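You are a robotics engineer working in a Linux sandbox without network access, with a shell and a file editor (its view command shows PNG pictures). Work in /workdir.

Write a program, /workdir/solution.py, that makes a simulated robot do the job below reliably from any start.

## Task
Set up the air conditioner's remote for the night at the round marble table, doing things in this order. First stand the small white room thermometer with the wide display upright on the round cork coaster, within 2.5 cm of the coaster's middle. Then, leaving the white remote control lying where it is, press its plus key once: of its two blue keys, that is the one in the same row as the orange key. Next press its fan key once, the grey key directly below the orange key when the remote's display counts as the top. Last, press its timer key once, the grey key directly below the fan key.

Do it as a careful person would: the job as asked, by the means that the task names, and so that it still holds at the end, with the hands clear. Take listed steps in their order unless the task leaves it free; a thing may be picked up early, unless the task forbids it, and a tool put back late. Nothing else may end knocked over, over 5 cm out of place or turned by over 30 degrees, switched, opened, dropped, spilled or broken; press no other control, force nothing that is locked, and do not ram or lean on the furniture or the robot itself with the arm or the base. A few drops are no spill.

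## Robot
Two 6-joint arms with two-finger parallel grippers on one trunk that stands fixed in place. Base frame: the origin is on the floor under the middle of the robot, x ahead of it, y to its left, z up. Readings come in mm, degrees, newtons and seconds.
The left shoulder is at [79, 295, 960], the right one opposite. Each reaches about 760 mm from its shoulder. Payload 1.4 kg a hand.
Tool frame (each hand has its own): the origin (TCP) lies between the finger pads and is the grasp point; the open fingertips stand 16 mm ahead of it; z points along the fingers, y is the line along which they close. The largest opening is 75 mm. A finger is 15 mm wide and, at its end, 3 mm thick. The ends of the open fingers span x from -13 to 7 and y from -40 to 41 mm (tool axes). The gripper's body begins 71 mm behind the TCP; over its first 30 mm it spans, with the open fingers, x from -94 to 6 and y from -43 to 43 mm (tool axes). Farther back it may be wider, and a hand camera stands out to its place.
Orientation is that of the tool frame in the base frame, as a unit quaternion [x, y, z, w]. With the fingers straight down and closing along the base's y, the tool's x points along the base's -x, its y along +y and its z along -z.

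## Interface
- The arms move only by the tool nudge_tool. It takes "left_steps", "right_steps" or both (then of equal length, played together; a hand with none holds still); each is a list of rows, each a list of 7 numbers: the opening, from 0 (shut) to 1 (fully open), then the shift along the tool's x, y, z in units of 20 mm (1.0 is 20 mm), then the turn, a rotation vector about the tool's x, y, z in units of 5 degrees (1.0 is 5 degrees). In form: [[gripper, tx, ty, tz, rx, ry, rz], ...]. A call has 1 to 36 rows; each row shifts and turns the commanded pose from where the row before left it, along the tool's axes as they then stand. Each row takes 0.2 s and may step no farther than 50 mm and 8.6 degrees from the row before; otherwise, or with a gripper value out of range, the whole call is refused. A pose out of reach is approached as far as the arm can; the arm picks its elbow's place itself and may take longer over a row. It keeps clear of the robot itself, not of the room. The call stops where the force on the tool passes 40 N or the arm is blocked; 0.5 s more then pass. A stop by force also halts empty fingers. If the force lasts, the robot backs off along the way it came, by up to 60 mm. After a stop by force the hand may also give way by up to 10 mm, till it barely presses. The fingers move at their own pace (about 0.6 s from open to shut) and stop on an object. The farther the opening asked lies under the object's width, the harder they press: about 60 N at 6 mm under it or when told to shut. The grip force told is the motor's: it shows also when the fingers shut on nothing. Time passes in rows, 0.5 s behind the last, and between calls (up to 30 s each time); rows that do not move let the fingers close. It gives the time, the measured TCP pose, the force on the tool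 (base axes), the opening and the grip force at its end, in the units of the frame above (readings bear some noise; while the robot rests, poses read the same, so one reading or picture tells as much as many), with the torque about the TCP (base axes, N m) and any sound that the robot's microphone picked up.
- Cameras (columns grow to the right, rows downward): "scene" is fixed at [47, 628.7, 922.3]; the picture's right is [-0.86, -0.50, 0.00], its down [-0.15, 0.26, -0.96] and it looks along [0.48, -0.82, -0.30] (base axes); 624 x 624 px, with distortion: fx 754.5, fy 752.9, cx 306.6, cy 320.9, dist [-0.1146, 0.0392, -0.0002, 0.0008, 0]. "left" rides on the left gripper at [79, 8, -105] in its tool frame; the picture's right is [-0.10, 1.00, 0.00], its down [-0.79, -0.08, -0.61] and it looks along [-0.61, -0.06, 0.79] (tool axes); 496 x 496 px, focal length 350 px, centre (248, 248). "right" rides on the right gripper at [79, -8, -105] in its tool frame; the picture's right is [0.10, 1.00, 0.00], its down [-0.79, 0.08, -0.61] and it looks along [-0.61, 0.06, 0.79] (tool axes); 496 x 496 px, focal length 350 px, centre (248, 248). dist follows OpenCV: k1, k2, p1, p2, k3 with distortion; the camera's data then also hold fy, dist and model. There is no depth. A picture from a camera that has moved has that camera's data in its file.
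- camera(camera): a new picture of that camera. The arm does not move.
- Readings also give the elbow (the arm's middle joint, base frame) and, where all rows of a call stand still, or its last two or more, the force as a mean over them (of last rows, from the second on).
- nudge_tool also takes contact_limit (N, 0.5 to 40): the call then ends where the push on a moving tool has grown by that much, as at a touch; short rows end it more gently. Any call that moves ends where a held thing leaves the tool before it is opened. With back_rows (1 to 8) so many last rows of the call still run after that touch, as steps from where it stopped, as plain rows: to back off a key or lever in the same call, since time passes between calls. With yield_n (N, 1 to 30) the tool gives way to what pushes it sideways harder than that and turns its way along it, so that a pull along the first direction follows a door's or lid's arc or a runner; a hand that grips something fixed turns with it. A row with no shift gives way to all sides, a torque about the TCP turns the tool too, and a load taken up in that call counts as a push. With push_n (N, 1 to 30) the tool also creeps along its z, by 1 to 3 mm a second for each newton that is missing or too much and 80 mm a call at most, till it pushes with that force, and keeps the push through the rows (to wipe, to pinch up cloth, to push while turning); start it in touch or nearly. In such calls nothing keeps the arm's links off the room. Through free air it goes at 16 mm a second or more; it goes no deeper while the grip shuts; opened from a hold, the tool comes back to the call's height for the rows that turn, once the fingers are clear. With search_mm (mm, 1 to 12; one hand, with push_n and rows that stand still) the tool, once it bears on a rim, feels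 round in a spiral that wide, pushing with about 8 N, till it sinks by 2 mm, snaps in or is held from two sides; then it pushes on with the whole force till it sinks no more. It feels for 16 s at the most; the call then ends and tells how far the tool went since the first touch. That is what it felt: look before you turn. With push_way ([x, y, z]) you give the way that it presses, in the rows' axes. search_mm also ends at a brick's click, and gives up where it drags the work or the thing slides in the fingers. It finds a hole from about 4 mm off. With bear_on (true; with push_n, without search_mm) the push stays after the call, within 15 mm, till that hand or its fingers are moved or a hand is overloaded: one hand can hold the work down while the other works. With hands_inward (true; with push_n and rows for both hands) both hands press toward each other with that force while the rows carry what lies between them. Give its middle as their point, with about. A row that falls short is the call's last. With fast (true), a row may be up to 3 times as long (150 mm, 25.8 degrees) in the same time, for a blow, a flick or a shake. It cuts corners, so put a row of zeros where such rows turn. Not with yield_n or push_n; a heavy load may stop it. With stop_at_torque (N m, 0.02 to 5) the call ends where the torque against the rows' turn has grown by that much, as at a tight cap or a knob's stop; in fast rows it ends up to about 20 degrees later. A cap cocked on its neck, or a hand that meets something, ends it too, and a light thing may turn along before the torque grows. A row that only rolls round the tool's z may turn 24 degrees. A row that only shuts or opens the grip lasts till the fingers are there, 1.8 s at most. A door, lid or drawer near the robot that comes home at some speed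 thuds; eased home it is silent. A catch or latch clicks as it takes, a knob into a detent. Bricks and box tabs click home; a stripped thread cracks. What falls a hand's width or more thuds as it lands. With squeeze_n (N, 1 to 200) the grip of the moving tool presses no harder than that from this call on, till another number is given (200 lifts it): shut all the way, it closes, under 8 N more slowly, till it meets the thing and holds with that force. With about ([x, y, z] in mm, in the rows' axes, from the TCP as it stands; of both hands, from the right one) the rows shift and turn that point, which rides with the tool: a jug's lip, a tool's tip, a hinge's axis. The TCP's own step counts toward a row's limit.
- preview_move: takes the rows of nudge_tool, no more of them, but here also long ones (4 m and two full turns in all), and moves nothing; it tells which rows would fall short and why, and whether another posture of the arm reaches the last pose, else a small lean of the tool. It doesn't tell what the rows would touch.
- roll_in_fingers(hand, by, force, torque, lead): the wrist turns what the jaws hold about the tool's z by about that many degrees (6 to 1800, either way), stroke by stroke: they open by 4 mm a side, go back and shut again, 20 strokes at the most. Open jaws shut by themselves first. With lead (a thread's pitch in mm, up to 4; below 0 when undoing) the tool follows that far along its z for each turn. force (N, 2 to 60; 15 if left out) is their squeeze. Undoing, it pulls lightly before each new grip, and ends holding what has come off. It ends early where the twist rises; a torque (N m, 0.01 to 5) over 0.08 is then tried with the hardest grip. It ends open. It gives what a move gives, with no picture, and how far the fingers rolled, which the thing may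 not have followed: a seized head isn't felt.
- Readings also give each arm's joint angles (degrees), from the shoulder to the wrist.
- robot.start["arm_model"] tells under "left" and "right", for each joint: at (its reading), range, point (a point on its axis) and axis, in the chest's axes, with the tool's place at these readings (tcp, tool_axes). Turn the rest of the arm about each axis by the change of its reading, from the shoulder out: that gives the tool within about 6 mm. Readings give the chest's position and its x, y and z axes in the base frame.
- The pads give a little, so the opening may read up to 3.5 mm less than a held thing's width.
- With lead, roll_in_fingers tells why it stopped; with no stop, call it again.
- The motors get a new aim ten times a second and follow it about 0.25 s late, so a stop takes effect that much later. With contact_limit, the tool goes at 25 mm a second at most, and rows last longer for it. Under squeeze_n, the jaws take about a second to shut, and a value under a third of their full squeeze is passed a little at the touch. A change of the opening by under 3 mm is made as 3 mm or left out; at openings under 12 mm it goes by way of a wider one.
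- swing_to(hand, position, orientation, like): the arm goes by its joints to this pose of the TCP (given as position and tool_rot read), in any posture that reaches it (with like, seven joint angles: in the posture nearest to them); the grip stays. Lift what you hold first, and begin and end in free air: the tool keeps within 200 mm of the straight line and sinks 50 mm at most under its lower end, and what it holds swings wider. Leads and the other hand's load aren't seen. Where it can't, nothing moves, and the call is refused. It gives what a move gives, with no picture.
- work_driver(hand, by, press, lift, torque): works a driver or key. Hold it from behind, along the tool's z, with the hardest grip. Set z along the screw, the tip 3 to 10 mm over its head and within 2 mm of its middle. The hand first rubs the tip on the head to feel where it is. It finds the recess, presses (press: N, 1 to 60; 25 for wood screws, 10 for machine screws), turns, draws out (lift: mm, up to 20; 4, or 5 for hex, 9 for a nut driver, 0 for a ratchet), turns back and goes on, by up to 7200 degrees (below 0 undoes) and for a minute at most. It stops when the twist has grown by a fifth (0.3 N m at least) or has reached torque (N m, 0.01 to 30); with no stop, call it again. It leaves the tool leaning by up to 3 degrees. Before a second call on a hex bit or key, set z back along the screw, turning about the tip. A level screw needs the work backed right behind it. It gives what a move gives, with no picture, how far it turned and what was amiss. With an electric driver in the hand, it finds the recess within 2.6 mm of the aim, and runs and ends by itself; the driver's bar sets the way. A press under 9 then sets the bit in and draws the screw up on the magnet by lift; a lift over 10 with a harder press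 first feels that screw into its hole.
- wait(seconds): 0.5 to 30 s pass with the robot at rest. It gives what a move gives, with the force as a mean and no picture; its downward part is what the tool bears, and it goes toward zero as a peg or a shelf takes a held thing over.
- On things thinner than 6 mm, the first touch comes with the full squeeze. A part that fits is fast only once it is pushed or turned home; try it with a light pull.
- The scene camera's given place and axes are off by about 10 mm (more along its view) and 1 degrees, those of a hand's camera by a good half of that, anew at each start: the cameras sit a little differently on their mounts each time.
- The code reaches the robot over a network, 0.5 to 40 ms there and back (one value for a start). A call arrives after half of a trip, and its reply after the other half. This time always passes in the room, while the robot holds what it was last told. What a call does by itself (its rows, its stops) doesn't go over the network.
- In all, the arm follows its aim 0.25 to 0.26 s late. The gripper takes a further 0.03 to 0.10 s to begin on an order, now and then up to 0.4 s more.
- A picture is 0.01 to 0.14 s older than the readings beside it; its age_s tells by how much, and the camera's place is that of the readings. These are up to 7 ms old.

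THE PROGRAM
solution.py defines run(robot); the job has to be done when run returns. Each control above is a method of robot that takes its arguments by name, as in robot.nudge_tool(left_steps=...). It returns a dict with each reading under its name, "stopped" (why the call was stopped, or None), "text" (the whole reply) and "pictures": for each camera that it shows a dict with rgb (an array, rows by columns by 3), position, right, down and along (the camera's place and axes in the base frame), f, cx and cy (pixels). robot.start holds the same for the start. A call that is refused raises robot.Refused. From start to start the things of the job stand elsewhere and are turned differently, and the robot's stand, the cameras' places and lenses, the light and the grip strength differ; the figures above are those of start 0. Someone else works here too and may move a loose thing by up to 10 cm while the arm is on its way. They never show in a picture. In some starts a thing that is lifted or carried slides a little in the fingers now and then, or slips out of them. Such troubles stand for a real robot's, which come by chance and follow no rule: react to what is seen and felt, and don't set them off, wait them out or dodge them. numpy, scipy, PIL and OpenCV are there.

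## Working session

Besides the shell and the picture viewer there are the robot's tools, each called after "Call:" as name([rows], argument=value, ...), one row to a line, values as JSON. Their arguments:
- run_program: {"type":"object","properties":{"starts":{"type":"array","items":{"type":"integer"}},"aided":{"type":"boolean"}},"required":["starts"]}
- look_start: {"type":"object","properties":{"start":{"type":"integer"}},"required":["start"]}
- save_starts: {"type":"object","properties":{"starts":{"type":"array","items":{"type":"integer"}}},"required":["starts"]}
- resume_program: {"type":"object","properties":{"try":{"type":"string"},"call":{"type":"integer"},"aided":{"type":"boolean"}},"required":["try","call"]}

Start 0 reads:
time: 0.0
left_position: [426.3, 184.5, 785.2]
left_tool_rot: [0.001, 1.0, 0.001, 0.007]
left_force: [0.0, -0.2, 1.1]
left_ft_torque: [0.02, -0.04, -0.01]
left_width: 75.0
left_grasp_force: 0.0
left_joint angles: [15.8, 44.0, 0.0, 89.2, 46.1, 90.4, 15.8]
left_elbow: [255.9, 244.1, 1150.1]
right_position: [374.6, -126.8, 829.0]
right_tool_rot: [0.0, 1.0, 0.005, 0.003]
right_force: [0.2, -0.9, 0.6]
right_ft_torque: [-0.01, 0.01, 0.02]
right_width: 75.0
right_grasp_force: 0.0
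right_joint angles: [25.6, 34.2, 0.0, 95.1, 50.1, 89.6, 25.6]
right_elbow: [212.1, -226.9, 1178.0]
chest position: [0.0, 0.2, 959.9]
chest axes: [[1.0, -0.0002, 0.0], [0.0002, 1.0, 0.0], [0.0, 0.0, 1.0]]
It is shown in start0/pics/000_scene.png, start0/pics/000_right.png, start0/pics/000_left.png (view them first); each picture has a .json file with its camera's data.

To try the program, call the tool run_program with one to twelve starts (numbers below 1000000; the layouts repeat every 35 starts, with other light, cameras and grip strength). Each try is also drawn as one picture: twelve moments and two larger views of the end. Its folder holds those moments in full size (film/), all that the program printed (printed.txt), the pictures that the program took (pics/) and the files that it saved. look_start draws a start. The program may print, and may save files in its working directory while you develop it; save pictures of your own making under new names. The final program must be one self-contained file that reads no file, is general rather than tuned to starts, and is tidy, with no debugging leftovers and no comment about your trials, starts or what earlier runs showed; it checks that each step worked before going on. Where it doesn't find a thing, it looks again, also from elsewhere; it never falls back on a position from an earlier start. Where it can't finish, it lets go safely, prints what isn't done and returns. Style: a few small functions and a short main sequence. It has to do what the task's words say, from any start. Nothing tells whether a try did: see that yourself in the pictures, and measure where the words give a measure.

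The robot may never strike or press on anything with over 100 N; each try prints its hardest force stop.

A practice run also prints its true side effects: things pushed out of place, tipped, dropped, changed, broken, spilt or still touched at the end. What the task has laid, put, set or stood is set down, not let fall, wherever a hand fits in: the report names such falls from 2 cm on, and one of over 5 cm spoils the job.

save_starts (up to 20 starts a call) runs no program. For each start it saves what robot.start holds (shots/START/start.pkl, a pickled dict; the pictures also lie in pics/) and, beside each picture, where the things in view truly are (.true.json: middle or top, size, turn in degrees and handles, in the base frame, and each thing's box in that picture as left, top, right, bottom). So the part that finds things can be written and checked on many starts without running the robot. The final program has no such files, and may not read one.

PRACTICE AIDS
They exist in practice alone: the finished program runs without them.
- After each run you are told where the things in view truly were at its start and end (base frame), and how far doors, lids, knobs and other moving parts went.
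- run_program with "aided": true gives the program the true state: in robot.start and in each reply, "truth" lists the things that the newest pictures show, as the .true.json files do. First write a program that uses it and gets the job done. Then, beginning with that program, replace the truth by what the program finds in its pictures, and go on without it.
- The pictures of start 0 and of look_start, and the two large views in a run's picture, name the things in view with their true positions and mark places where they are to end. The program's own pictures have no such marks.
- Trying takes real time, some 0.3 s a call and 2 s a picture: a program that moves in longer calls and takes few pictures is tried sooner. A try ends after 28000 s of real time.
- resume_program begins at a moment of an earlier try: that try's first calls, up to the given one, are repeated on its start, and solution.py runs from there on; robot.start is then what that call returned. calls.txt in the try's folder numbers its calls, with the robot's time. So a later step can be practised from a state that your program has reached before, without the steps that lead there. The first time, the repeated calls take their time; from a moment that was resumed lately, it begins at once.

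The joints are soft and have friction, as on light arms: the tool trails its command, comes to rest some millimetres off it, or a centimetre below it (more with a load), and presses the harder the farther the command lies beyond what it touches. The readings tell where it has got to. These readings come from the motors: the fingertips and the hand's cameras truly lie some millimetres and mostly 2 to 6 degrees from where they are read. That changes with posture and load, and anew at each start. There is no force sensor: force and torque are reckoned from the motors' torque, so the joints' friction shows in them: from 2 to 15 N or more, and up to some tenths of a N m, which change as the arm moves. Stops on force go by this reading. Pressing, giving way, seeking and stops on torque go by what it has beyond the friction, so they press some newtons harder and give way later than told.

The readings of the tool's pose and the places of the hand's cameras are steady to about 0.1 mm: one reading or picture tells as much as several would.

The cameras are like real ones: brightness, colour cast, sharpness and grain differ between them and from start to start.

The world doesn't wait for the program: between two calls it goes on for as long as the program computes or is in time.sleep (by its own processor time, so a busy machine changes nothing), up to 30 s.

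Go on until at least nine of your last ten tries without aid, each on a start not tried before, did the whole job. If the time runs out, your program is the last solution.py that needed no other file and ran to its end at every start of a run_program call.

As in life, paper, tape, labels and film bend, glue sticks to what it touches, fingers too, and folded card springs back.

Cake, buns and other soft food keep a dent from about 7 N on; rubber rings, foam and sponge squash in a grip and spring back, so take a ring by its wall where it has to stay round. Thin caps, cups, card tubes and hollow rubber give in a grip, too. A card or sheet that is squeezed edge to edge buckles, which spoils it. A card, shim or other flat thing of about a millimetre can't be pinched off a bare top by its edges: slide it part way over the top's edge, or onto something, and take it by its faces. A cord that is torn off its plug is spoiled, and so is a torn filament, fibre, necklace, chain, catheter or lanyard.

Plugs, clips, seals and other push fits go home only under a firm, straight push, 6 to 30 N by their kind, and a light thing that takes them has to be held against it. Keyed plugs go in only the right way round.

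```bash
cd /workdir; ls -laR . | head -50; cat start0/pics/*.json; nproc; python3 -V
```

```text
.:
total 16
drwxr-xr-x  4 agent agent 4096 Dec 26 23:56 .
drwxr-xr-x 22 root  root  4096 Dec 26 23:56 ..
drwxr-xr-x  2 agent agent 4096 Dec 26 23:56 pics
drwxr-xr-x  3 agent agent 4096 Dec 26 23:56 start0

./pics:
total 8
drwxr-xr-x 2 agent agent 4096 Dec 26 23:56 .
drwxr-xr-x 4 agent agent 4096 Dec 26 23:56 ..

./start0:
total 12
drwxr-xr-x 3 agent agent 4096 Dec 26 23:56 .
drwxr-xr-x 4 agent agent 4096 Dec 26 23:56 ..
drwxr-xr-x 2 agent agent 4096 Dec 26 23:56 pics

./start0/pics:
total 1208
drwxr-xr-x 2 agent agent   4096 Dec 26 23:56 .
drwxr-xr-x 3 agent agent   4096 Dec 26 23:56 ..
-rw-r--r-- 1 agent agent    195 Jan  1  1970 000_left.json
-rw-r--r-- 1 agent agent 320016 Jan  1  1970 000_left.png
-rw-r--r-- 1 agent agent    196 Jan  1  1970 000_right.json
-rw-r--r-- 1 agent agent 334300 Jan  1  1970 000_right.png
-rw-r--r-- 1 agent agent    274 Jan  1  1970 000_scene.json
-rw-r--r-- 1 agent agent 554403 Jan  1  1970 000_scene.png
{"position": [345.2, 192.4, 887.9], "right": [0.0987, 0.9951, 0.0032], "down": [0.7779, -0.0791, 0.6233], "along": [0.6206, -0.0591, -0.7819], "f": 350.3, "cx": 248.0, "cy": 248.0, "age_s": 0.02}{"position": [294.9, -135.1, 934.2], "right": [-0.0975, 0.9952, 0.0084], "down": [0.7836, 0.0715, 0.6173], "along": [0.6136, 0.0667, -0.7868], "f": 350.3, "cx": 248.0, "cy": 248.0, "age_s": 0.019}{"position": [47.0, 628.7, 922.3], "right": [-0.8635, -0.5043, 0.0], "down": [-0.1492, 0.2555, -0.9552], "along": [0.4817, -0.8249, -0.2959], "f": 754.5, "cx": 306.6, "cy": 320.9, "fy": 752.9, "dist": [-0.1146, 0.0392, -0.0002, 0.0008, 0], "model": "radial", "age_s": 0.052}2
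Python 3.13.15
```

View /workdir/start0/pics/000_scene.png

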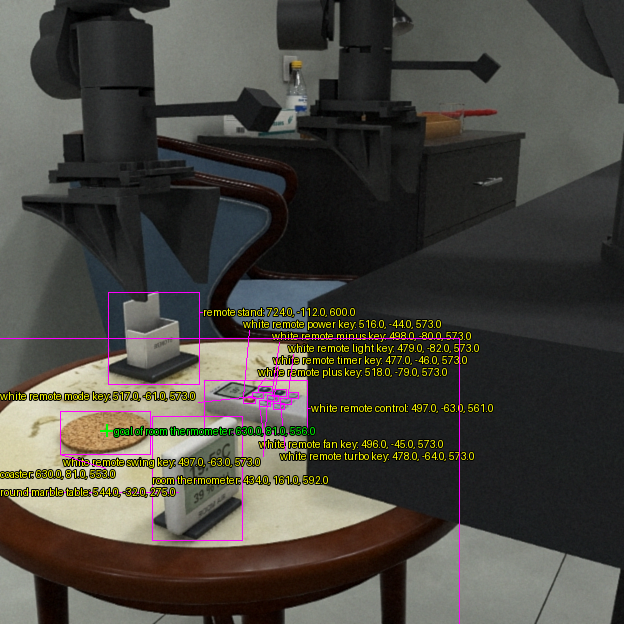

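View /workdir/start0/pics/000_right.png

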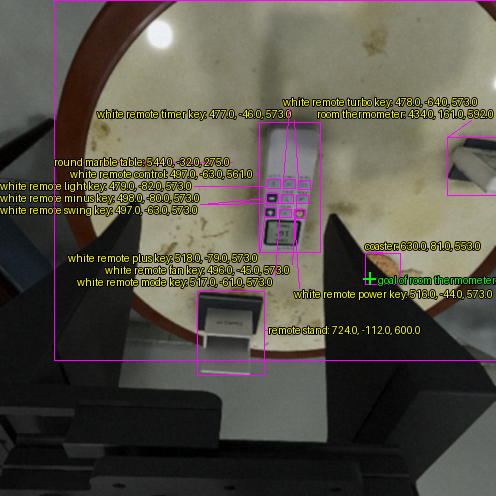

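View /workdir/start0/pics/000_left.png

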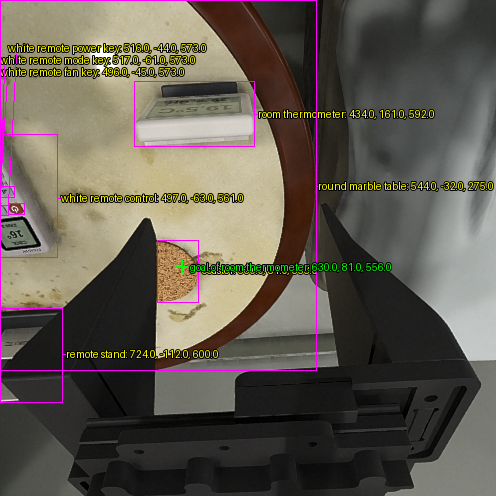

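Call:
save_starts(starts=[0,1,2,3,4,5,6,7,8,9,10,11,12,13,14,15,16,17,18,19])

```text
shots/0: start.pkl, pics/000_scene.true.json, pics/000_right.true.json, pics/000_left.true.json
shots/1: start.pkl, pics/000_scene.true.json, pics/000_right.true.json, pics/000_left.true.json
shots/2: start.pkl, pics/000_scene.true.json, pics/000_right.true.json, pics/000_left.true.json
shots/3: start.pkl, pics/000_scene.true.json, pics/000_right.true.json, pics/000_left.true.json
shots/4: start.pkl, pics/000_scene.true.json, pics/000_right.true.json, pics/000_left.true.json
shots/5: start.pkl, pics/000_scene.true.json, pics/000_right.true.json, pics/000_left.true.json
shots/6: start.pkl, pics/000_scene.true.json, pics/000_right.true.json, pics/000_left.true.json
shots/7: start.pkl, pics/000_scene.true.json, pics/000_right.true.json, pics/000_left.true.json
shots/8: start.pkl, pics/000_scene.true.json, pics/000_right.true.json, pics/000_left.true.json
shots/9: start.pkl, pics/000_scene.true.json, pics/000_right.true.json, pics/000_left.true.json
shots/10: start.pkl, pics/000_scene.true.json, pics/000_right.true.json, pics/000_left.true.json
shots/11: start.pkl, pics/000_scene.true.json, pics/000_right.true.json, pics/000_left.true.json
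shots/12: start.pkl, pics/000_scene.true.json, pics/000_right.true.json, pics/000_left.true.json
shots/13: start.pkl, pics/000_scene.true.json, pics/000_right.true.json, pics/000_left.true.json
shots/14: start.pkl, pics/000_scene.true.json, pics/000_right.true.json, pics/000_left.true.json
shots/15: start.pkl, pics/000_scene.true.json, pics/000_right.true.json, pics/000_left.true.json
shots/16: start.pkl, pics/000_scene.true.json, pics/000_right.true.json, pics/000_left.true.json
shots/17: start.pkl, pics/000_scene.true.json, pics/000_right.true.json, pics/000_left.true.json
shots/18: start.pkl, pics/000_scene.true.json, pics/000_right.true.json, pics/000_left.true.json
shots/19: start.pkl, pics/000_scene.true.json, pics/000_right.true.json, pics/000_left.true.json
```

```bash
cd /workdir; ls -la shots/0 shots/0/pics; cat shots/0/pics/000_scene.true.json; echo; python3 -c "
import pickle
s=pickle.load(open('shots/0/start.pkl','rb'))
for k,v in s.items():
    if k=='pictures':
        for c,p in v.items(): print(c,{a:(b if a!='rgb' else b.shape) for a,b in p.items()})
    else: print(k,':',v)
"; pip list 2>/dev/null; free -g
```

```text
shots/0:
total 2600
drwxr-xr-x  3 agent agent    4096 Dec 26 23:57 .
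drwxr-xr-x 22 agent agent    4096 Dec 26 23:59 ..
drwxr-xr-x  2 agent agent    4096 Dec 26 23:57 pics
-rw-r--r--  1 agent agent 2648962 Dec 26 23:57 start.pkl

shots/0/pics:
total 1212
drwxr-xr-x 2 agent agent   4096 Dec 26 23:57 .
drwxr-xr-x 3 agent agent   4096 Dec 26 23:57 ..
-rw-r--r-- 1 agent agent    195 Jan  1  1970 000_left.json
-rw-r--r-- 1 agent agent 316783 Jan  1  1970 000_left.png
-rw-r--r-- 1 agent agent   2742 Jan  1  1970 000_left.true.json
-rw-r--r-- 1 agent agent    196 Jan  1  1970 000_right.json
-rw-r--r-- 1 agent agent 322740 Jan  1  1970 000_right.png
-rw-r--r-- 1 agent agent   2934 Jan  1  1970 000_right.true.json
-rw-r--r-- 1 agent agent    274 Jan  1  1970 000_scene.json
-rw-r--r-- 1 agent agent 563200 Jan  1  1970 000_scene.png
-rw-r--r-- 1 agent agent   2936 Jan  1  1970 000_scene.true.json
{"time_s": 0.0, "things": [{"name": "room thermometer", "centre": [434.0, 161.0, 592.0], "size": [92.0, 50.0, 84.0], "yaw": -90.0, "tilt": 0, "foot_top_z": [550.0, 634.0], "box": [152, 416, 242, 540]}, {"name": "coaster", "top": [630.0, 81.0, 556.0], "size": [80.0, 80.0], "yaw": -135.0}, {"name": "white remote plus key", "centre": [518.0, -79.0, 573.0], "handles": [[518.0, -79.0, 574.0]], "moves": "slides", "axis": [0.0, 0.0, -1.0], "now": -0.0, "shut_open": [0.0, 1.0], "box": [258, 386, 272, 392]}, {"name": "white remote fan key", "centre": [496.0, -45.0, 573.0], "handles": [[496.0, -45.0, 574.0]], "moves": "slides", "axis": [0.0, 0.0, -1.0], "now": -0.0, "shut_open": [0.0, 1.0], "box": [259, 400, 270, 406]}, {"name": "white remote timer key", "centre": [477.0, -46.0, 573.0], "handles": [[477.0, -46.0, 574.0]], "moves": "slides", "axis": [0.0, 0.0, -1.0], "now": -0.0, "shut_open": [0.0, 1.0], "box": [273, 403, 284, 409]}, {"name": "white remote light key",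 "centre": [479.0, -82.0, 573.0], "handles": [[479.0, -82.0, 574.0]], "moves": "slides", "axis": [0.0, 0.0, -1.0], "now": -0.0, "shut_open": [0.0, 1.0], "box": [288, 392, 298, 398]}, {"name": "white remote turbo key", "centre": [478.0, -64.0, 573.0], "handles": [[478.0, -64.0, 574.0]], "moves": "slides", "axis": [0.0, 0.0, -1.0], "now": -0.0, "shut_open": [0.0, 1.0], "box": [280, 398, 291, 404]}, {"name": "white remote minus key", "centre": [498.0, -80.0, 573.0], "handles": [[498.0, -80.0, 574.0]], "moves": "slides", "axis": [0.0, 0.0, -1.0], "now": -0.0, "shut_open": [0.0, 1.0], "box": [272, 389, 286, 396]}, {"name": "white remote swing key", "centre": [497.0, -63.0, 573.0], "handles": [[497.0, -63.0, 574.0]], "moves": "slides", "axis": [0.0, 0.0, -1.0], "now": -0.0, "shut_open": [0.0, 1.0], "box": [267, 395, 278, 401]}, {"name": "white remote mode key", "centre": [517.0, -61.0, 573.0], "handles": [[517.0, -61.0, 574.0]], "moves": "slides", "axis": [0.0, 0.0, -1.0], "now": -0.0, "shut_open": [0.0, 1.0], "box": [252, 392, 263, 398]}, {"name": "white remote control", "centre": [497.0, -63.0, 561.0], "size": [55.0, 162.0, 22.0], "yaw": -86.0, "tilt": 0, "foot_top_z": [550.0, 572.0], "box": [204, 380, 307, 433]}, {"name": "white remote power key", "centre": [516.0, -44.0, 573.0], "handles": [[516.0, -44.0, 574.0]], "moves": "slides", "axis": [0.0, 0.0, -1.0], "now": -0.0, "shut_open": [0.0, 1.0], "box": [243, 397, 255, 403]}, {"name": "coaster", "centre": [630.0, 81.0, 553.0], "size": [100.0, 100.0, 6.0], "yaw": -135.0, "tilt": 0, "foot_top_z": [550.0, 556.0], "box": [60, 411, 150, 454]}, {"name": "round marble table", "centre": [544.0, -32.0, 275.0], "size": [620.0, 620.0, 550.0], "yaw": -90.0, "tilt": 0, "foot_top_z": [0.0, 550.0], "box": [-21, 338, 459, 647]}, {"name": "remote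 stand", "centre": [724.0, -112.0, 600.0], "size": [100.0, 85.0, 100.0], "yaw": -90.0, "tilt": 0, "foot_top_z": [550.0, 650.0], "box": [108, 292, 199, 384]}]}
stopped : None
text : time: 0.0
left_position: [426.3, 184.5, 785.2]
left_tool_rot: [0.001, 1.0, 0.001, 0.007]
left_force: [0.0, -0.2, 1.1]
left_ft_torque: [0.02, -0.04, -0.01]
left_width: 75.0
left_grasp_force: 0.0
left_joint angles: [15.8, 44.0, 0.0, 89.2, 46.1, 90.4, 15.8]
left_elbow: [255.9, 244.1, 1150.1]
right_position: [374.6, -126.8, 829.0]
right_tool_rot: [0.0, 1.0, 0.005, 0.003]
right_force: [0.2, -0.9, 0.6]
right_ft_torque: [-0.01, 0.01, 0.02]
right_width: 75.0
right_grasp_force: 0.0
right_joint angles: [25.6, 34.2, 0.0, 95.1, 50.1, 89.6, 25.6]
right_elbow: [212.1, -226.9, 1178.0]
chest position: [0.0, 0.2, 959.9]
chest axes: [[1.0, -0.0002, 0.0], [0.0002, 1.0, 0.0], [0.0, 0.0, 1.0]]
time : 0.0
left_position : [426.3, 184.5, 785.2]
left_tool_rot : [0.001, 1.0, 0.001, 0.007]
left_force : [0.0, -0.2, 1.1]
left_ft_torque : [0.02, -0.04, -0.01]
left_width : 75.0
left_grasp_force : 0.0
left_joint angles : [15.8, 44.0, 0.0, 89.2, 46.1, 90.4, 15.8]
left_elbow : [255.9, 244.1, 1150.1]
right_position : [374.6, -126.8, 829.0]
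right_tool_rot : [0.0, 1.0, 0.005, 0.003]
right_force : [0.2, -0.9, 0.6]
right_ft_torque : [-0.01, 0.01, 0.02]
right_width : 75.0
right_grasp_force : 0.0
right_joint angles : [25.6, 34.2, 0.0, 95.1, 50.1, 89.6, 25.6]
right_elbow : [212.1, -226.9, 1178.0]
chest position : [0.0, 0.2, 959.9]
chest axes : [[1.0, -0.0002, 0.0], [0.0002, 1.0, 0.0], [0.0, 0.0, 1.0]]
scene {'position': array([ 47. , 628.7, 922.3]), 'right': array([-0.8635, -0.5043,  0.    ]), 'down': array([-0.1492,  0.2555, -0.9552]), 'along': array([ 0.4817, -0.8249, -0.2959]), 'f': 754.5, 'cx': 306.6, 'cy': 320.9, 'fy': 752.9, 'dist': array([-0.1146,  0.0392, -0.0002,  0.0008,  0.    ]), 'model': 'radial', 'age_s': 0.052, 'rgb': (624, 624, 3)}
right {'position': array([ 294.9, -135.1,  934.2]), 'right': array([-0.0975,  0.9952,  0.0084]), 'down': array([0.7836, 0.0715, 0.6173]), 'along': array([ 0.6136,  0.0667, -0.7868]), 'f': 350.3, 'cx': 248.0, 'cy': 248.0, 'age_s': 0.019, 'rgb': (496, 496, 3)}
left {'position': array([345.2, 192.4, 887.9]), 'right': array([0.0987, 0.9951, 0.0032]), 'down': array([ 0.7779, -0.0791,  0.6233]), 'along': array([ 0.6206, -0.0591, -0.7819]), 'f': 350.3, 'cx': 248.0, 'cy': 248.0, 'age_s': 0.02, 'rgb': (496, 496, 3)}
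arm_model : {'left': {'at': [15.85, 43.97, 0.0, 89.2, 46.1, 90.36, 15.77], 'range': [[-148.0, 173.0], [-88.0, 118.0], [0.0, 0.0], [2.0, 175.0], [-88.0, 88.0], [2.0, 178.0], [-118.0, 118.0]], 'point': [[60.0, 300.0, -40.9], [79.2, 294.5, 0.0], [79.2, 294.5, 0.0], [255.6, 244.5, 190.0], [466.9, 184.5, 66.1], [505.8, 173.4, -7.4], [468.3, 184.3, -43.2]], 'axis': [[0.0, 0.0, -1.0], [0.2731, 0.962, 0.0], [0.0, 0.0, 0.0], [0.2731, 0.962, 0.0], [0.2731, 0.962, 0.0], [0.9619, -0.2731, 0.0126], [-0.0139, -0.0026, 0.9999]], 'slides': [False, False, False, False, False, False, False], 'tcp': [426.2, 184.7, -174.8], 'tool_axes': [[-0.9999, 0.0013, -0.0139], [0.0013, 1.0, 0.0026], [0.0139, 0.0026, -0.9999]]}, 'right': {'at': [25.63, 34.21, 0.0, 95.14, 50.15, 89.6, 25.62], 'range': [[-148.0, 173.0], [-88.0, 118.0], [0.0, 0.0], [2.0, 175.0], [-88.0, 88.0], [2.0, 178.0], [-118.0, 118.0]], 'point': [[60.0, -300.0, -40.9], [78.0, -291.3, 0.0], [78.0, -291.3, 0.0], [211.8, -227.1, 218.3], [417.0, -128.7, 109.4], [453.2, -111.4, 35.7], [417.7, -128.1, 0.1]], 'axis': [[0.0, 0.0, 1.0], [-0.4326, 0.9016, 0.0], [0.0, 0.0, 0.0], [-0.4326, 0.9016, 0.0], [-0.4326, 0.9016, 0.0], [-0.9016, -0.4325, -0.0088], [0.005, 0.01, -0.9999]], 'slides': [False, False, False, False, False, False, False], 'tcp': [374.4, -126.8, -131.1], 'tool_axes': [[-1.0, -0.0001, -0.005], [-0.0001, 1.0, 0.01], [0.005, 0.01, -0.9999]]}}
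               total        used        free      shared  buff/cache   available
Mem:               3           0           3           0           0           3
Swap:              0           0           0
```

Call:
save_starts(starts=[20,21,22,23,24])

```text
shots/20: start.pkl, pics/000_scene.true.json, pics/000_right.true.json, pics/000_left.true.json
shots/21: start.pkl, pics/000_scene.true.json, pics/000_right.true.json, pics/000_left.true.json
shots/22: start.pkl, pics/000_scene.true.json, pics/000_right.true.json, pics/000_left.true.json
shots/23: start.pkl, pics/000_scene.true.json, pics/000_right.true.json, pics/000_left.true.json
shots/24: start.pkl, pics/000_scene.true.json, pics/000_right.true.json, pics/000_left.true.json
```

```bash
cd /workdir; cat > summ.py <<'E'
import json,pickle,glob,numpy as np,os
from PIL import Image
ids=sorted(int(d) for d in os.listdir('shots'))
for i in ids:
    T={}
    for c in ['scene','left','right']:
        for t in json.load(open(f'shots/{i}/pics/000_{c}.true.json'))['things']:
            if 'centre' in t: T[t['name']]=t
    s=pickle.load(open(f'shots/{i}/start.pkl','rb'))
    print(i,'L',s['left_position'],'R',s['right_position'],'chest',s['chest position'], 'scene',s['pictures']['scene']['position'], s['pictures']['left']['rgb'].shape, s['pictures']['left']['f'])
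    for n,t in T.items():
        if 'key' in n and not any(k in n for k in ('plus','power','timer')): continue
        print('    ',n,t['centre'],t.get('size'),t.get('yaw'))
E
python3 summ.py
```

```text
0 L [426.3, 184.5, 785.2] R [374.6, -126.8, 829.0] chest [0.0, 0.2, 959.9] scene [ 47.  628.7 922.3] (496, 496, 3) 350.3
     room thermometer [434.0, 161.0, 592.0] [92.0, 50.0, 84.0] -90.0
     white remote plus key [518.0, -79.0, 573.0] None None
     white remote timer key [477.0, -46.0, 573.0] None None
     white remote control [497.0, -63.0, 561.0] [55.0, 162.0, 22.0] -86.0
     white remote power key [516.0, -44.0, 573.0] None None
     coaster [630.0, 81.0, 553.0] [100.0, 100.0, 6.0] -135.0
     round marble table [544.0, -32.0, 275.0] [620.0, 620.0, 550.0] -90.0
     remote stand [724.0, -112.0, 600.0] [100.0, 85.0, 100.0] -90.0
1 L [385.5, 87.5, 782.4] R [396.9, -255.0, 801.5] chest [-0.0, 0.1, 960.0] scene [-6.0000e-01 -5.6610e+02  1.1285e+03] (496, 496, 3) 350.3
     room thermometer [406.0, -2.0, 592.0] [92.0, 50.0, 84.0] -90.0
     white remote plus key [418.0, -129.0, 573.0] None None
     white remote timer key [377.0, -96.0, 573.0] None None
     white remote control [397.0, -113.0, 561.0] [55.0, 162.0, 22.0] -86.0
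     white remote power key [416.0, -94.0, 573.0] None None
     coaster [601.0, 38.0, 553.0] [100.0, 100.0, 6.0] -131.0
     remote stand [624.0, -162.0, 600.0] [100.0, 85.0, 100.0] -90.0
     round marble table [444.0, -82.0, 275.0] [620.0, 620.0, 550.0] -90.0
2 L [345.3, 193.3, 858.9] R [377.7, -116.8, 773.2] chest [-0.0, -0.0, 960.0] scene [ -91.6  662.6 1414.9] (496, 496, 3) 350.3
     room thermometer [472.0, 125.0, 592.0] [92.0, 50.0, 84.0] -90.0
     white remote plus key [468.0, -79.0, 573.0] None None
     white remote timer key [427.0, -46.0, 573.0] None None
     white remote control [447.0, -63.0, 561.0] [55.0, 162.0, 22.0] -86.0
     white remote power key [466.0, -44.0, 573.0] None None
     round marble table [494.0, -32.0, 275.0] [620.0, 620.0, 550.0] -90.0
     remote stand [674.0, -112.0, 600.0] [100.0, 85.0, 100.0] -90.0
     coaster [584.0, 81.0, 553.0] [100.0, 100.0, 6.0] 165.0
3 L [423.2, 182.6, 830.6] R [346.4, -190.2, 845.2] chest [-0.1, 0.0, 960.0] scene [-1041.  -1368.2  1191.1] (496, 496, 3) 350.3
     room thermometer [344.0, 61.0, 592.0] [92.0, 50.0, 84.0] -90.0
     white remote plus key [468.0, -79.0, 573.0] None None
     white remote timer key [427.0, -46.0, 573.0] None None
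     white remote control [447.0, -63.0, 561.0] [55.0, 162.0, 22.0] -86.0
     white remote power key [466.0, -44.0, 573.0] None None
     coaster [671.0, 94.0, 553.0] [100.0, 100.0, 6.0] 96.0
     round marble table [494.0, -32.0, 275.0] [620.0, 620.0, 550.0] -90.0
     remote stand [674.0, -112.0, 600.0] [100.0, 85.0, 100.0] -90.0
4 L [378.4, 115.5, 763.8] R [373.6, -129.2, 846.2] chest [-0.0, -0.2, 960.0] scene [-175.6  709.1 1366.3] (496, 496, 3) 350.3
     room thermometer [377.0, 19.0, 592.0] [92.0, 50.0, 84.0] -90.0
     white remote plus key [518.0, -79.0, 573.0] None None
     white remote timer key [477.0, -46.0, 573.0] None None
     white remote power key [516.0, -44.0, 573.0] None None
     white remote control [497.0, -63.0, 561.0] [55.0, 162.0, 22.0] -86.0
     coaster [656.0, 113.0, 553.0] [100.0, 100.0, 6.0] -5.0
     round marble table [544.0, -32.0, 275.0] [620.0, 620.0, 550.0] -90.0
     remote stand [724.0, -112.0, 600.0] [100.0, 85.0, 100.0] -90.0
5 L [341.8, 195.2, 837.9] R [363.3, -154.5, 789.2] chest [-0.1, -0.1, 960.1] scene [  63.   449.2 1225.3] (496, 496, 3) 350.3
     room thermometer [402.0, 155.0, 592.0] [92.0, 50.0, 84.0] -90.0
     white remote plus key [468.0, -79.0, 573.0] None None
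     white remote timer key [427.0, -46.0, 573.0] None None
     white remote control [447.0, -63.0, 561.0] [55.0, 162.0, 22.0] -86.0
     white remote power key [466.0, -44.0, 573.0] None None
     round marble table [494.0, -32.0, 275.0] [620.0, 620.0, 550.0] -90.0
     remote stand [674.0, -112.0, 600.0] [100.0, 85.0, 100.0] -90.0
     coaster [642.0, 124.0, 553.0] [100.0, 100.0, 6.0] -159.0
6 L [386.2, 87.0, 783.8] R [364.0, -232.7, 770.1] chest [-0.1, 0.1, 960.0] scene [ -321.9 -1300.5  1118.1] (496, 496, 3) 350.3
     room thermometer [366.0, 103.0, 592.0] [92.0, 50.0, 84.0] -90.0
     white remote plus key [418.0, -129.0, 573.0] None None
     white remote timer key [377.0, -96.0, 573.0] None None
     white remote control [397.0, -113.0, 561.0] [55.0, 162.0, 22.0] -86.0
     white remote power key [416.0, -94.0, 573.0] None None
     coaster [478.0, 38.0, 553.0] [100.0, 100.0, 6.0] 82.0
     round marble table [444.0, -82.0, 275.0] [620.0, 620.0, 550.0] -90.0
     remote stand [624.0, -162.0, 600.0] [100.0, 85.0, 100.0] -90.0
7 L [368.5, 140.9, 789.9] R [443.5, -248.7, 817.9] chest [0.0, -0.1, 960.0] scene [-494.4 1110.2 2094. ] (496, 496, 3) 350.3
     room thermometer [357.0, 47.0, 592.0] [92.0, 50.0, 84.0] -90.0
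     white remote plus key [468.0, -79.0, 573.0] None None
     white remote timer key [427.0, -46.0, 573.0] None None
     white remote power key [466.0, -44.0, 573.0] None None
     coaster [543.0, 89.0, 553.0] [100.0, 100.0, 6.0] 170.0
     white remote control [447.0, -63.0, 561.0] [55.0, 162.0, 22.0] -86.0
     remote stand [674.0, -112.0, 600.0] [100.0, 85.0, 100.0] -90.0
     round marble table [494.0, -32.0, 275.0] [620.0, 620.0, 550.0] -90.0
8 L [355.3, 173.1, 847.4] R [435.5, -218.3, 827.6] chest [-0.1, -0.1, 960.0] scene [-266.6  851.  1726.4] (496, 496, 3) 350.3
     room thermometer [381.0, 80.0, 592.0] [92.0, 50.0, 84.0] -90.0
     white remote plus key [468.0, -79.0, 573.0] None None
     white remote timer key [427.0, -46.0, 573.0] None None
     white remote control [447.0, -63.0, 561.0] [55.0, 162.0, 22.0] -86.0
     white remote power key [466.0, -44.0, 573.0] None None
     remote stand [674.0, -112.0, 600.0] [100.0, 85.0, 100.0] -90.0
     round marble table [494.0, -32.0, 275.0] [620.0, 620.0, 550.0] -90.0
     coaster [614.0, 67.0, 553.0] [100.0, 100.0, 6.0] -106.0
9 L [389.8, 265.7, 841.5] R [371.4, -132.6, 759.1] chest [-0.0, -0.0, 960.0] scene [  15.2    5.5 1466.1] (496, 496, 3) 350.3
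     room thermometer [309.0, 111.0, 592.0] [92.0, 50.0, 84.0] -90.0
     white remote plus key [418.0, -29.0, 573.0] None None
     white remote timer key [377.0, 4.0, 573.0] None None
     white remote control [397.0, -13.0, 561.0] [55.0, 162.0, 22.0] -86.0
     white remote power key [416.0, 6.0, 573.0] None None
     round marble table [445.0, 18.0, 275.0] [620.0, 620.0, 550.0] -90.0
     remote stand [624.0, -62.0, 600.0] [100.0, 85.0, 100.0] -90.0
     coaster [480.0, 139.0, 553.0] [100.0, 100.0, 6.0] 42.0
10 L [450.0, 240.1, 761.0] R [377.4, -115.1, 830.4] chest [0.1, -0.1, 959.9] scene [  25.9   36.2 1482.9] (496, 496, 3) 350.3
     room thermometer [351.0, 105.0, 592.0] [92.0, 50.0, 84.0] -90.0
     white remote plus key [418.0, -29.0, 573.0] None None
     white remote timer key [377.0, 4.0, 573.0] None None
     coaster [618.0, 140.0, 553.0] [100.0, 100.0, 6.0] -177.0
     white remote power key [416.0, 6.0, 573.0] None None
     white remote control [397.0, -13.0, 561.0] [55.0, 162.0, 22.0] -86.0
     round marble table [445.0, 18.0, 275.0] [620.0, 620.0, 550.0] -90.0
     remote stand [624.0, -62.0, 600.0] [100.0, 85.0, 100.0] -90.0
11 L [347.5, 190.7, 775.6] R [357.5, -166.6, 755.6] chest [0.0, 0.1, 959.9] scene [112.  623.4 886.8] (496, 496, 3) 350.3
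     room thermometer [464.0, 133.0, 592.0] [92.0, 50.0, 84.0] -90.0
     white remote plus key [518.0, -79.0, 573.0] None None
     white remote timer key [477.0, -46.0, 573.0] None None
     white remote battery lid [448.0, -66.0, 552.0] None None
     white remote control [497.0, -63.0, 561.0] [55.0, 162.0, 22.0] -86.0
     white remote power key [516.0, -44.0, 573.0] None None
     coaster [587.0, 92.0, 553.0] [100.0, 100.0, 6.0] 146.0
     round marble table [544.0, -32.0, 275.0] [620.0, 620.0, 550.0] -90.0
     remote stand [724.0, -112.0, 600.0] [100.0, 85.0, 100.0] -90.0
12 L [360.0, 162.8, 857.6] R [431.3, -223.4, 811.4] chest [0.0, 0.2, 960.0] scene [-1102.1 -1350.9  1159.9] (496, 496, 3) 350.3
     room thermometer [320.0, 0.0, 592.0] [92.0, 50.0, 84.0] -90.0
     white remote plus key [468.0, -79.0, 573.0] None None
     white remote timer key [427.0, -46.0, 573.0] None None
     white remote control [447.0, -63.0, 561.0] [55.0, 162.0, 22.0] -86.0
     white remote power key [466.0, -44.0, 573.0] None None
     coaster [515.0, 67.0, 553.0] [100.0, 100.0, 6.0] -3.0
     remote stand [674.0, -112.0, 600.0] [100.0, 85.0, 100.0] -90.0
     round marble table [494.0, -32.0, 275.0] [620.0, 620.0, 550.0] -90.0
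13 L [386.4, 88.1, 827.3] R [409.3, -200.7, 786.3] chest [0.0, 0.2, 960.2] scene [ -45.9  636.8 1409.2] (496, 496, 3) 350.3
     room thermometer [430.0, 31.0, 592.0] [92.0, 50.0, 84.0] -90.0
     white remote plus key [518.0, -129.0, 573.0] None None
     white remote timer key [477.0, -96.0, 573.0] None None
     white remote control [497.0, -113.0, 561.0] [55.0, 162.0, 22.0] -86.0
     white remote power key [516.0, -94.0, 573.0] None None
     round marble table [544.0, -82.0, 275.0] [620.0, 620.0, 550.0] -90.0
     coaster [642.0, 40.0, 553.0] [100.0, 100.0, 6.0] -80.0
     remote stand [724.0, -162.0, 600.0] [100.0, 85.0, 100.0] -90.0
14 L [360.9, 168.5, 792.0] R [421.9, -206.3, 780.4] chest [0.0, -0.1, 960.0] scene [-283.9 1300.  1064.3] (496, 496, 3) 350.3
     room thermometer [341.0, 39.0, 592.0] [92.0, 50.0, 84.0] -90.0
     white remote plus key [468.0, -79.0, 573.0] None None
     white remote timer key [427.0, -46.0, 573.0] None None
     white remote control [447.0, -63.0, 561.0] [55.0, 162.0, 22.0] -86.0
     white remote power key [466.0, -44.0, 573.0] None None
     remote stand [674.0, -112.0, 600.0] [100.0, 85.0, 100.0] -90.0
     coaster [593.0, 74.0, 553.0] [100.0, 100.0, 6.0] 82.0
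     round marble table [494.0, -32.0, 275.0] [620.0, 620.0, 550.0] -90.0
15 L [372.4, 137.6, 759.3] R [374.4, -130.0, 785.9] chest [0.2, 0.1, 959.9] scene [-1505.3 -1734.3  1230.7] (496, 496, 3) 350.3
     room thermometer [339.0, 38.0, 592.0] [92.0, 50.0, 84.0] -90.0
     white remote plus key [418.0, -79.0, 573.0] None None
     white remote timer key [377.0, -46.0, 573.0] None None
     white remote power key [416.0, -44.0, 573.0] None None
     white remote control [397.0, -63.0, 561.0] [55.0, 162.0, 22.0] -86.0
     white remote battery lid [348.0, -66.0, 552.0] None None
     coaster [546.0, 80.0, 553.0] [100.0, 100.0, 6.0] 31.0
     round marble table [444.0, -32.0, 275.0] [620.0, 620.0, 550.0] -90.0
     remote stand [624.0, -112.0, 600.0] [100.0, 85.0, 100.0] -90.0
16 L [426.4, 233.9, 760.6] R [374.1, -131.3, 801.7] chest [0.1, 0.1, 960.0] scene [ -26.7  495.4 1099.3] (496, 496, 3) 350.3
     room thermometer [423.0, 131.0, 592.0] [92.0, 50.0, 84.0] -90.0
     white remote plus key [518.0, -79.0, 573.0] None None
     white remote timer key [477.0, -46.0, 573.0] None None
     white remote battery lid [448.0, -66.0, 552.0] None None
     white remote control [497.0, -63.0, 561.0] [55.0, 162.0, 22.0] -86.0
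     white remote power key [516.0, -44.0, 573.0] None None
     coaster [654.0, 63.0, 553.0] [100.0, 100.0, 6.0] 151.0
     round marble table [544.0, -32.0, 275.0] [620.0, 620.0, 550.0] -90.0
     remote stand [724.0, -112.0, 600.0] [100.0, 85.0, 100.0] -90.0
17 L [370.0, 141.2, 826.4] R [356.2, -165.5, 845.5] chest [0.1, -0.1, 960.0] scene [  15.3   28.  1470.5] (496, 496, 3) 350.3
     room thermometer [303.0, 60.0, 592.0] [92.0, 50.0, 84.0] -90.0
     white remote plus key [468.0, -79.0, 573.0] None None
     white remote timer key [427.0, -46.0, 573.0] None None
     coaster [437.0, 84.0, 553.0] [100.0, 100.0, 6.0] -85.0
     white remote control [447.0, -63.0, 561.0] [55.0, 162.0, 22.0] -86.0
     white remote power key [466.0, -44.0, 573.0] None None
     round marble table [494.0, -32.0, 275.0] [620.0, 620.0, 550.0] -90.0
     remote stand [674.0, -112.0, 600.0] [100.0, 85.0, 100.0] -90.0
18 L [361.1, 158.2, 831.5] R [433.4, -199.4, 777.6] chest [-0.0, 0.2, 960.2] scene [-714.3 1613.1 1171.5] (496, 496, 3) 350.3
     room thermometer [386.0, 157.0, 592.0] [92.0, 50.0, 84.0] -90.0
     white remote plus key [468.0, -79.0, 573.0] None None
     white remote timer key [427.0, -46.0, 573.0] None None
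     white remote control [447.0, -63.0, 561.0] [55.0, 162.0, 22.0] -86.0
     white remote power key [466.0, -44.0, 573.0] None None
     remote stand [675.0, -112.0, 600.0] [100.0, 85.0, 100.0] -90.0
     round marble table [495.0, -32.0, 275.0] [620.0, 620.0, 550.0] -90.0
     coaster [660.0, 57.0, 553.0] [100.0, 100.0, 6.0] -99.0
19 L [376.0, 131.4, 760.4] R [424.2, -182.8, 833.7] chest [0.1, 0.1, 960.0] scene [ 126.3  538.  1065.6] (496, 496, 3) 350.3
     room thermometer [487.0, 66.0, 592.0] [92.0, 50.0, 84.0] -90.0
     white remote plus key [468.0, -129.0, 573.0] None None
     white remote timer key [427.0, -96.0, 573.0] None None
     white remote power key [466.0, -94.0, 573.0] None None
     white remote control [447.0, -113.0, 561.0] [55.0, 162.0, 22.0] -86.0
     coaster [610.0, 40.0, 553.0] [100.0, 100.0, 6.0] -91.0
     remote stand [674.0, -162.0, 600.0] [100.0, 85.0, 100.0] -90.0
     round marble table [494.0, -82.0, 275.0] [620.0, 620.0, 550.0] -90.0
20 L [349.0, 185.8, 843.8] R [404.5, -164.3, 765.5] chest [-0.0, 0.0, 960.2] scene [  24.   466.7 1114.5] (496, 496, 3) 350.3
     room thermometer [459.0, 62.0, 592.0] [92.0, 50.0, 84.0] -90.0
     white remote plus key [468.0, -79.0, 573.0] None None
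     white remote timer key [427.0, -46.0, 573.0] None None
     white remote control [447.0, -63.0, 561.0] [55.0, 162.0, 22.0] -86.0
     white remote power key [466.0, -44.0, 573.0] None None
     round marble table [495.0, -32.0, 275.0] [620.0, 620.0, 550.0] -90.0
     remote stand [675.0, -112.0, 600.0] [100.0, 85.0, 100.0] -90.0
     coaster [598.0, 87.0, 553.0] [100.0, 100.0, 6.0] 141.0
21 L [433.9, 248.8, 814.4] R [381.7, -98.4, 844.7] chest [0.1, 0.0, 959.9] scene [  27.   583.4 1076.2] (496, 496, 3) 350.3
     room thermometer [398.0, 179.0, 592.0] [92.0, 50.0, 84.0] -90.0
     white remote plus key [468.0, -29.0, 573.0] None None
     white remote timer key [427.0, 4.0, 573.0] None None
     white remote power key [466.0, 6.0, 573.0] None None
     white remote control [447.0, -13.0, 561.0] [55.0, 162.0, 22.0] -86.0
     coaster [572.0, 120.0, 553.0] [100.0, 100.0, 6.0] -3.0
     round marble table [495.0, 18.0, 275.0] [620.0, 620.0, 550.0] -90.0
     remote stand [675.0, -62.0, 600.0] [100.0, 85.0, 100.0] -90.0
22 L [381.0, 96.3, 846.1] R [449.0, -259.2, 763.3] chest [0.1, -0.1, 959.8] scene [ -772.2 -1868.3  2193.8] (496, 496, 3) 350.3
     room thermometer [404.0, 29.0, 592.0] [92.0, 50.0, 84.0] -90.0
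     white remote plus key [418.0, -129.0, 573.0] None None
     white remote timer key [377.0, -96.0, 573.0] None None
     white remote control [397.0, -113.0, 561.0] [55.0, 162.0, 22.0] -86.0
     white remote power key [416.0, -94.0, 573.0] None None
     remote stand [624.0, -162.0, 600.0] [100.0, 85.0, 100.0] -90.0
     round marble table [444.0, -82.0, 275.0] [620.0, 620.0, 550.0] -90.0
     coaster [614.0, 63.0, 553.0] [100.0, 100.0, 6.0] 104.0
23 L [382.8, 98.4, 863.4] R [369.5, -256.5, 819.6] chest [-0.0, 0.1, 960.0] scene [  99.5  -91.5 1412. ] (496, 496, 3) 350.3
     room thermometer [492.0, -13.0, 592.0] [92.0, 50.0, 84.0] -90.0
     white remote plus key [418.0, -129.0, 573.0] None None
     white remote timer key [377.0, -96.0, 573.0] None None
     white remote control [397.0, -113.0, 561.0] [55.0, 162.0, 22.0] -86.0
     white remote power key [416.0, -94.0, 573.0] None None
     remote stand [624.0, -162.0, 600.0] [100.0, 85.0, 100.0] -90.0
     coaster [598.0, 103.0, 553.0] [100.0, 100.0, 6.0] -61.0
     round marble table [444.0, -82.0, 275.0] [620.0, 620.0, 550.0] -90.0
24 L [327.7, 222.8, 828.5] R [371.7, -134.9, 863.4] chest [0.0, 0.0, 960.0] scene [-1110.8  2018.3  1323.8] (496, 496, 3) 350.3
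     room thermometer [448.0, 153.0, 592.0] [92.0, 50.0, 84.0] -90.0
     white remote plus key [518.0, -29.0, 573.0] None None
     white remote timer key [477.0, 4.0, 573.0] None None
     white remote control [497.0, -13.0, 561.0] [55.0, 162.0, 22.0] -86.0
     white remote power key [516.0, 6.0, 573.0] None None
     coaster [628.0, 160.0, 553.0] [100.0, 100.0, 6.0] 129.0
     round marble table [545.0, 18.0, 275.0] [620.0, 620.0, 550.0] -90.0
```

```bash
cd /workdir; cat > mont.py <<'E'
import pickle,sys,numpy as np,cv2
def mont(ims,cols,fn,sz=None):
    if sz: ims=[cv2.resize(i,(sz,sz),interpolation=cv2.INTER_AREA) for i in ims]
    while len(ims)%cols: ims.append(np.zeros_like(ims[0]))
    M=np.vstack([np.hstack(ims[i:i+cols]) for i in range(0,len(ims),cols)])
    cv2.imwrite(fn,M[...,::-1])
if __name__=='__main__':
  for k in range(2):
    ims=[]
    for i in range(1+k*4,5+k*4):
        s=pickle.load(open(f'shots/{i}/start.pkl','rb'))
        ims+=[s['pictures'][c]['rgb'] for c in ['scene','right','left']]
    mont(ims,3,f'pics/m{k}.png',496)
E
python3 mont.py
```

```text
(no output)
```

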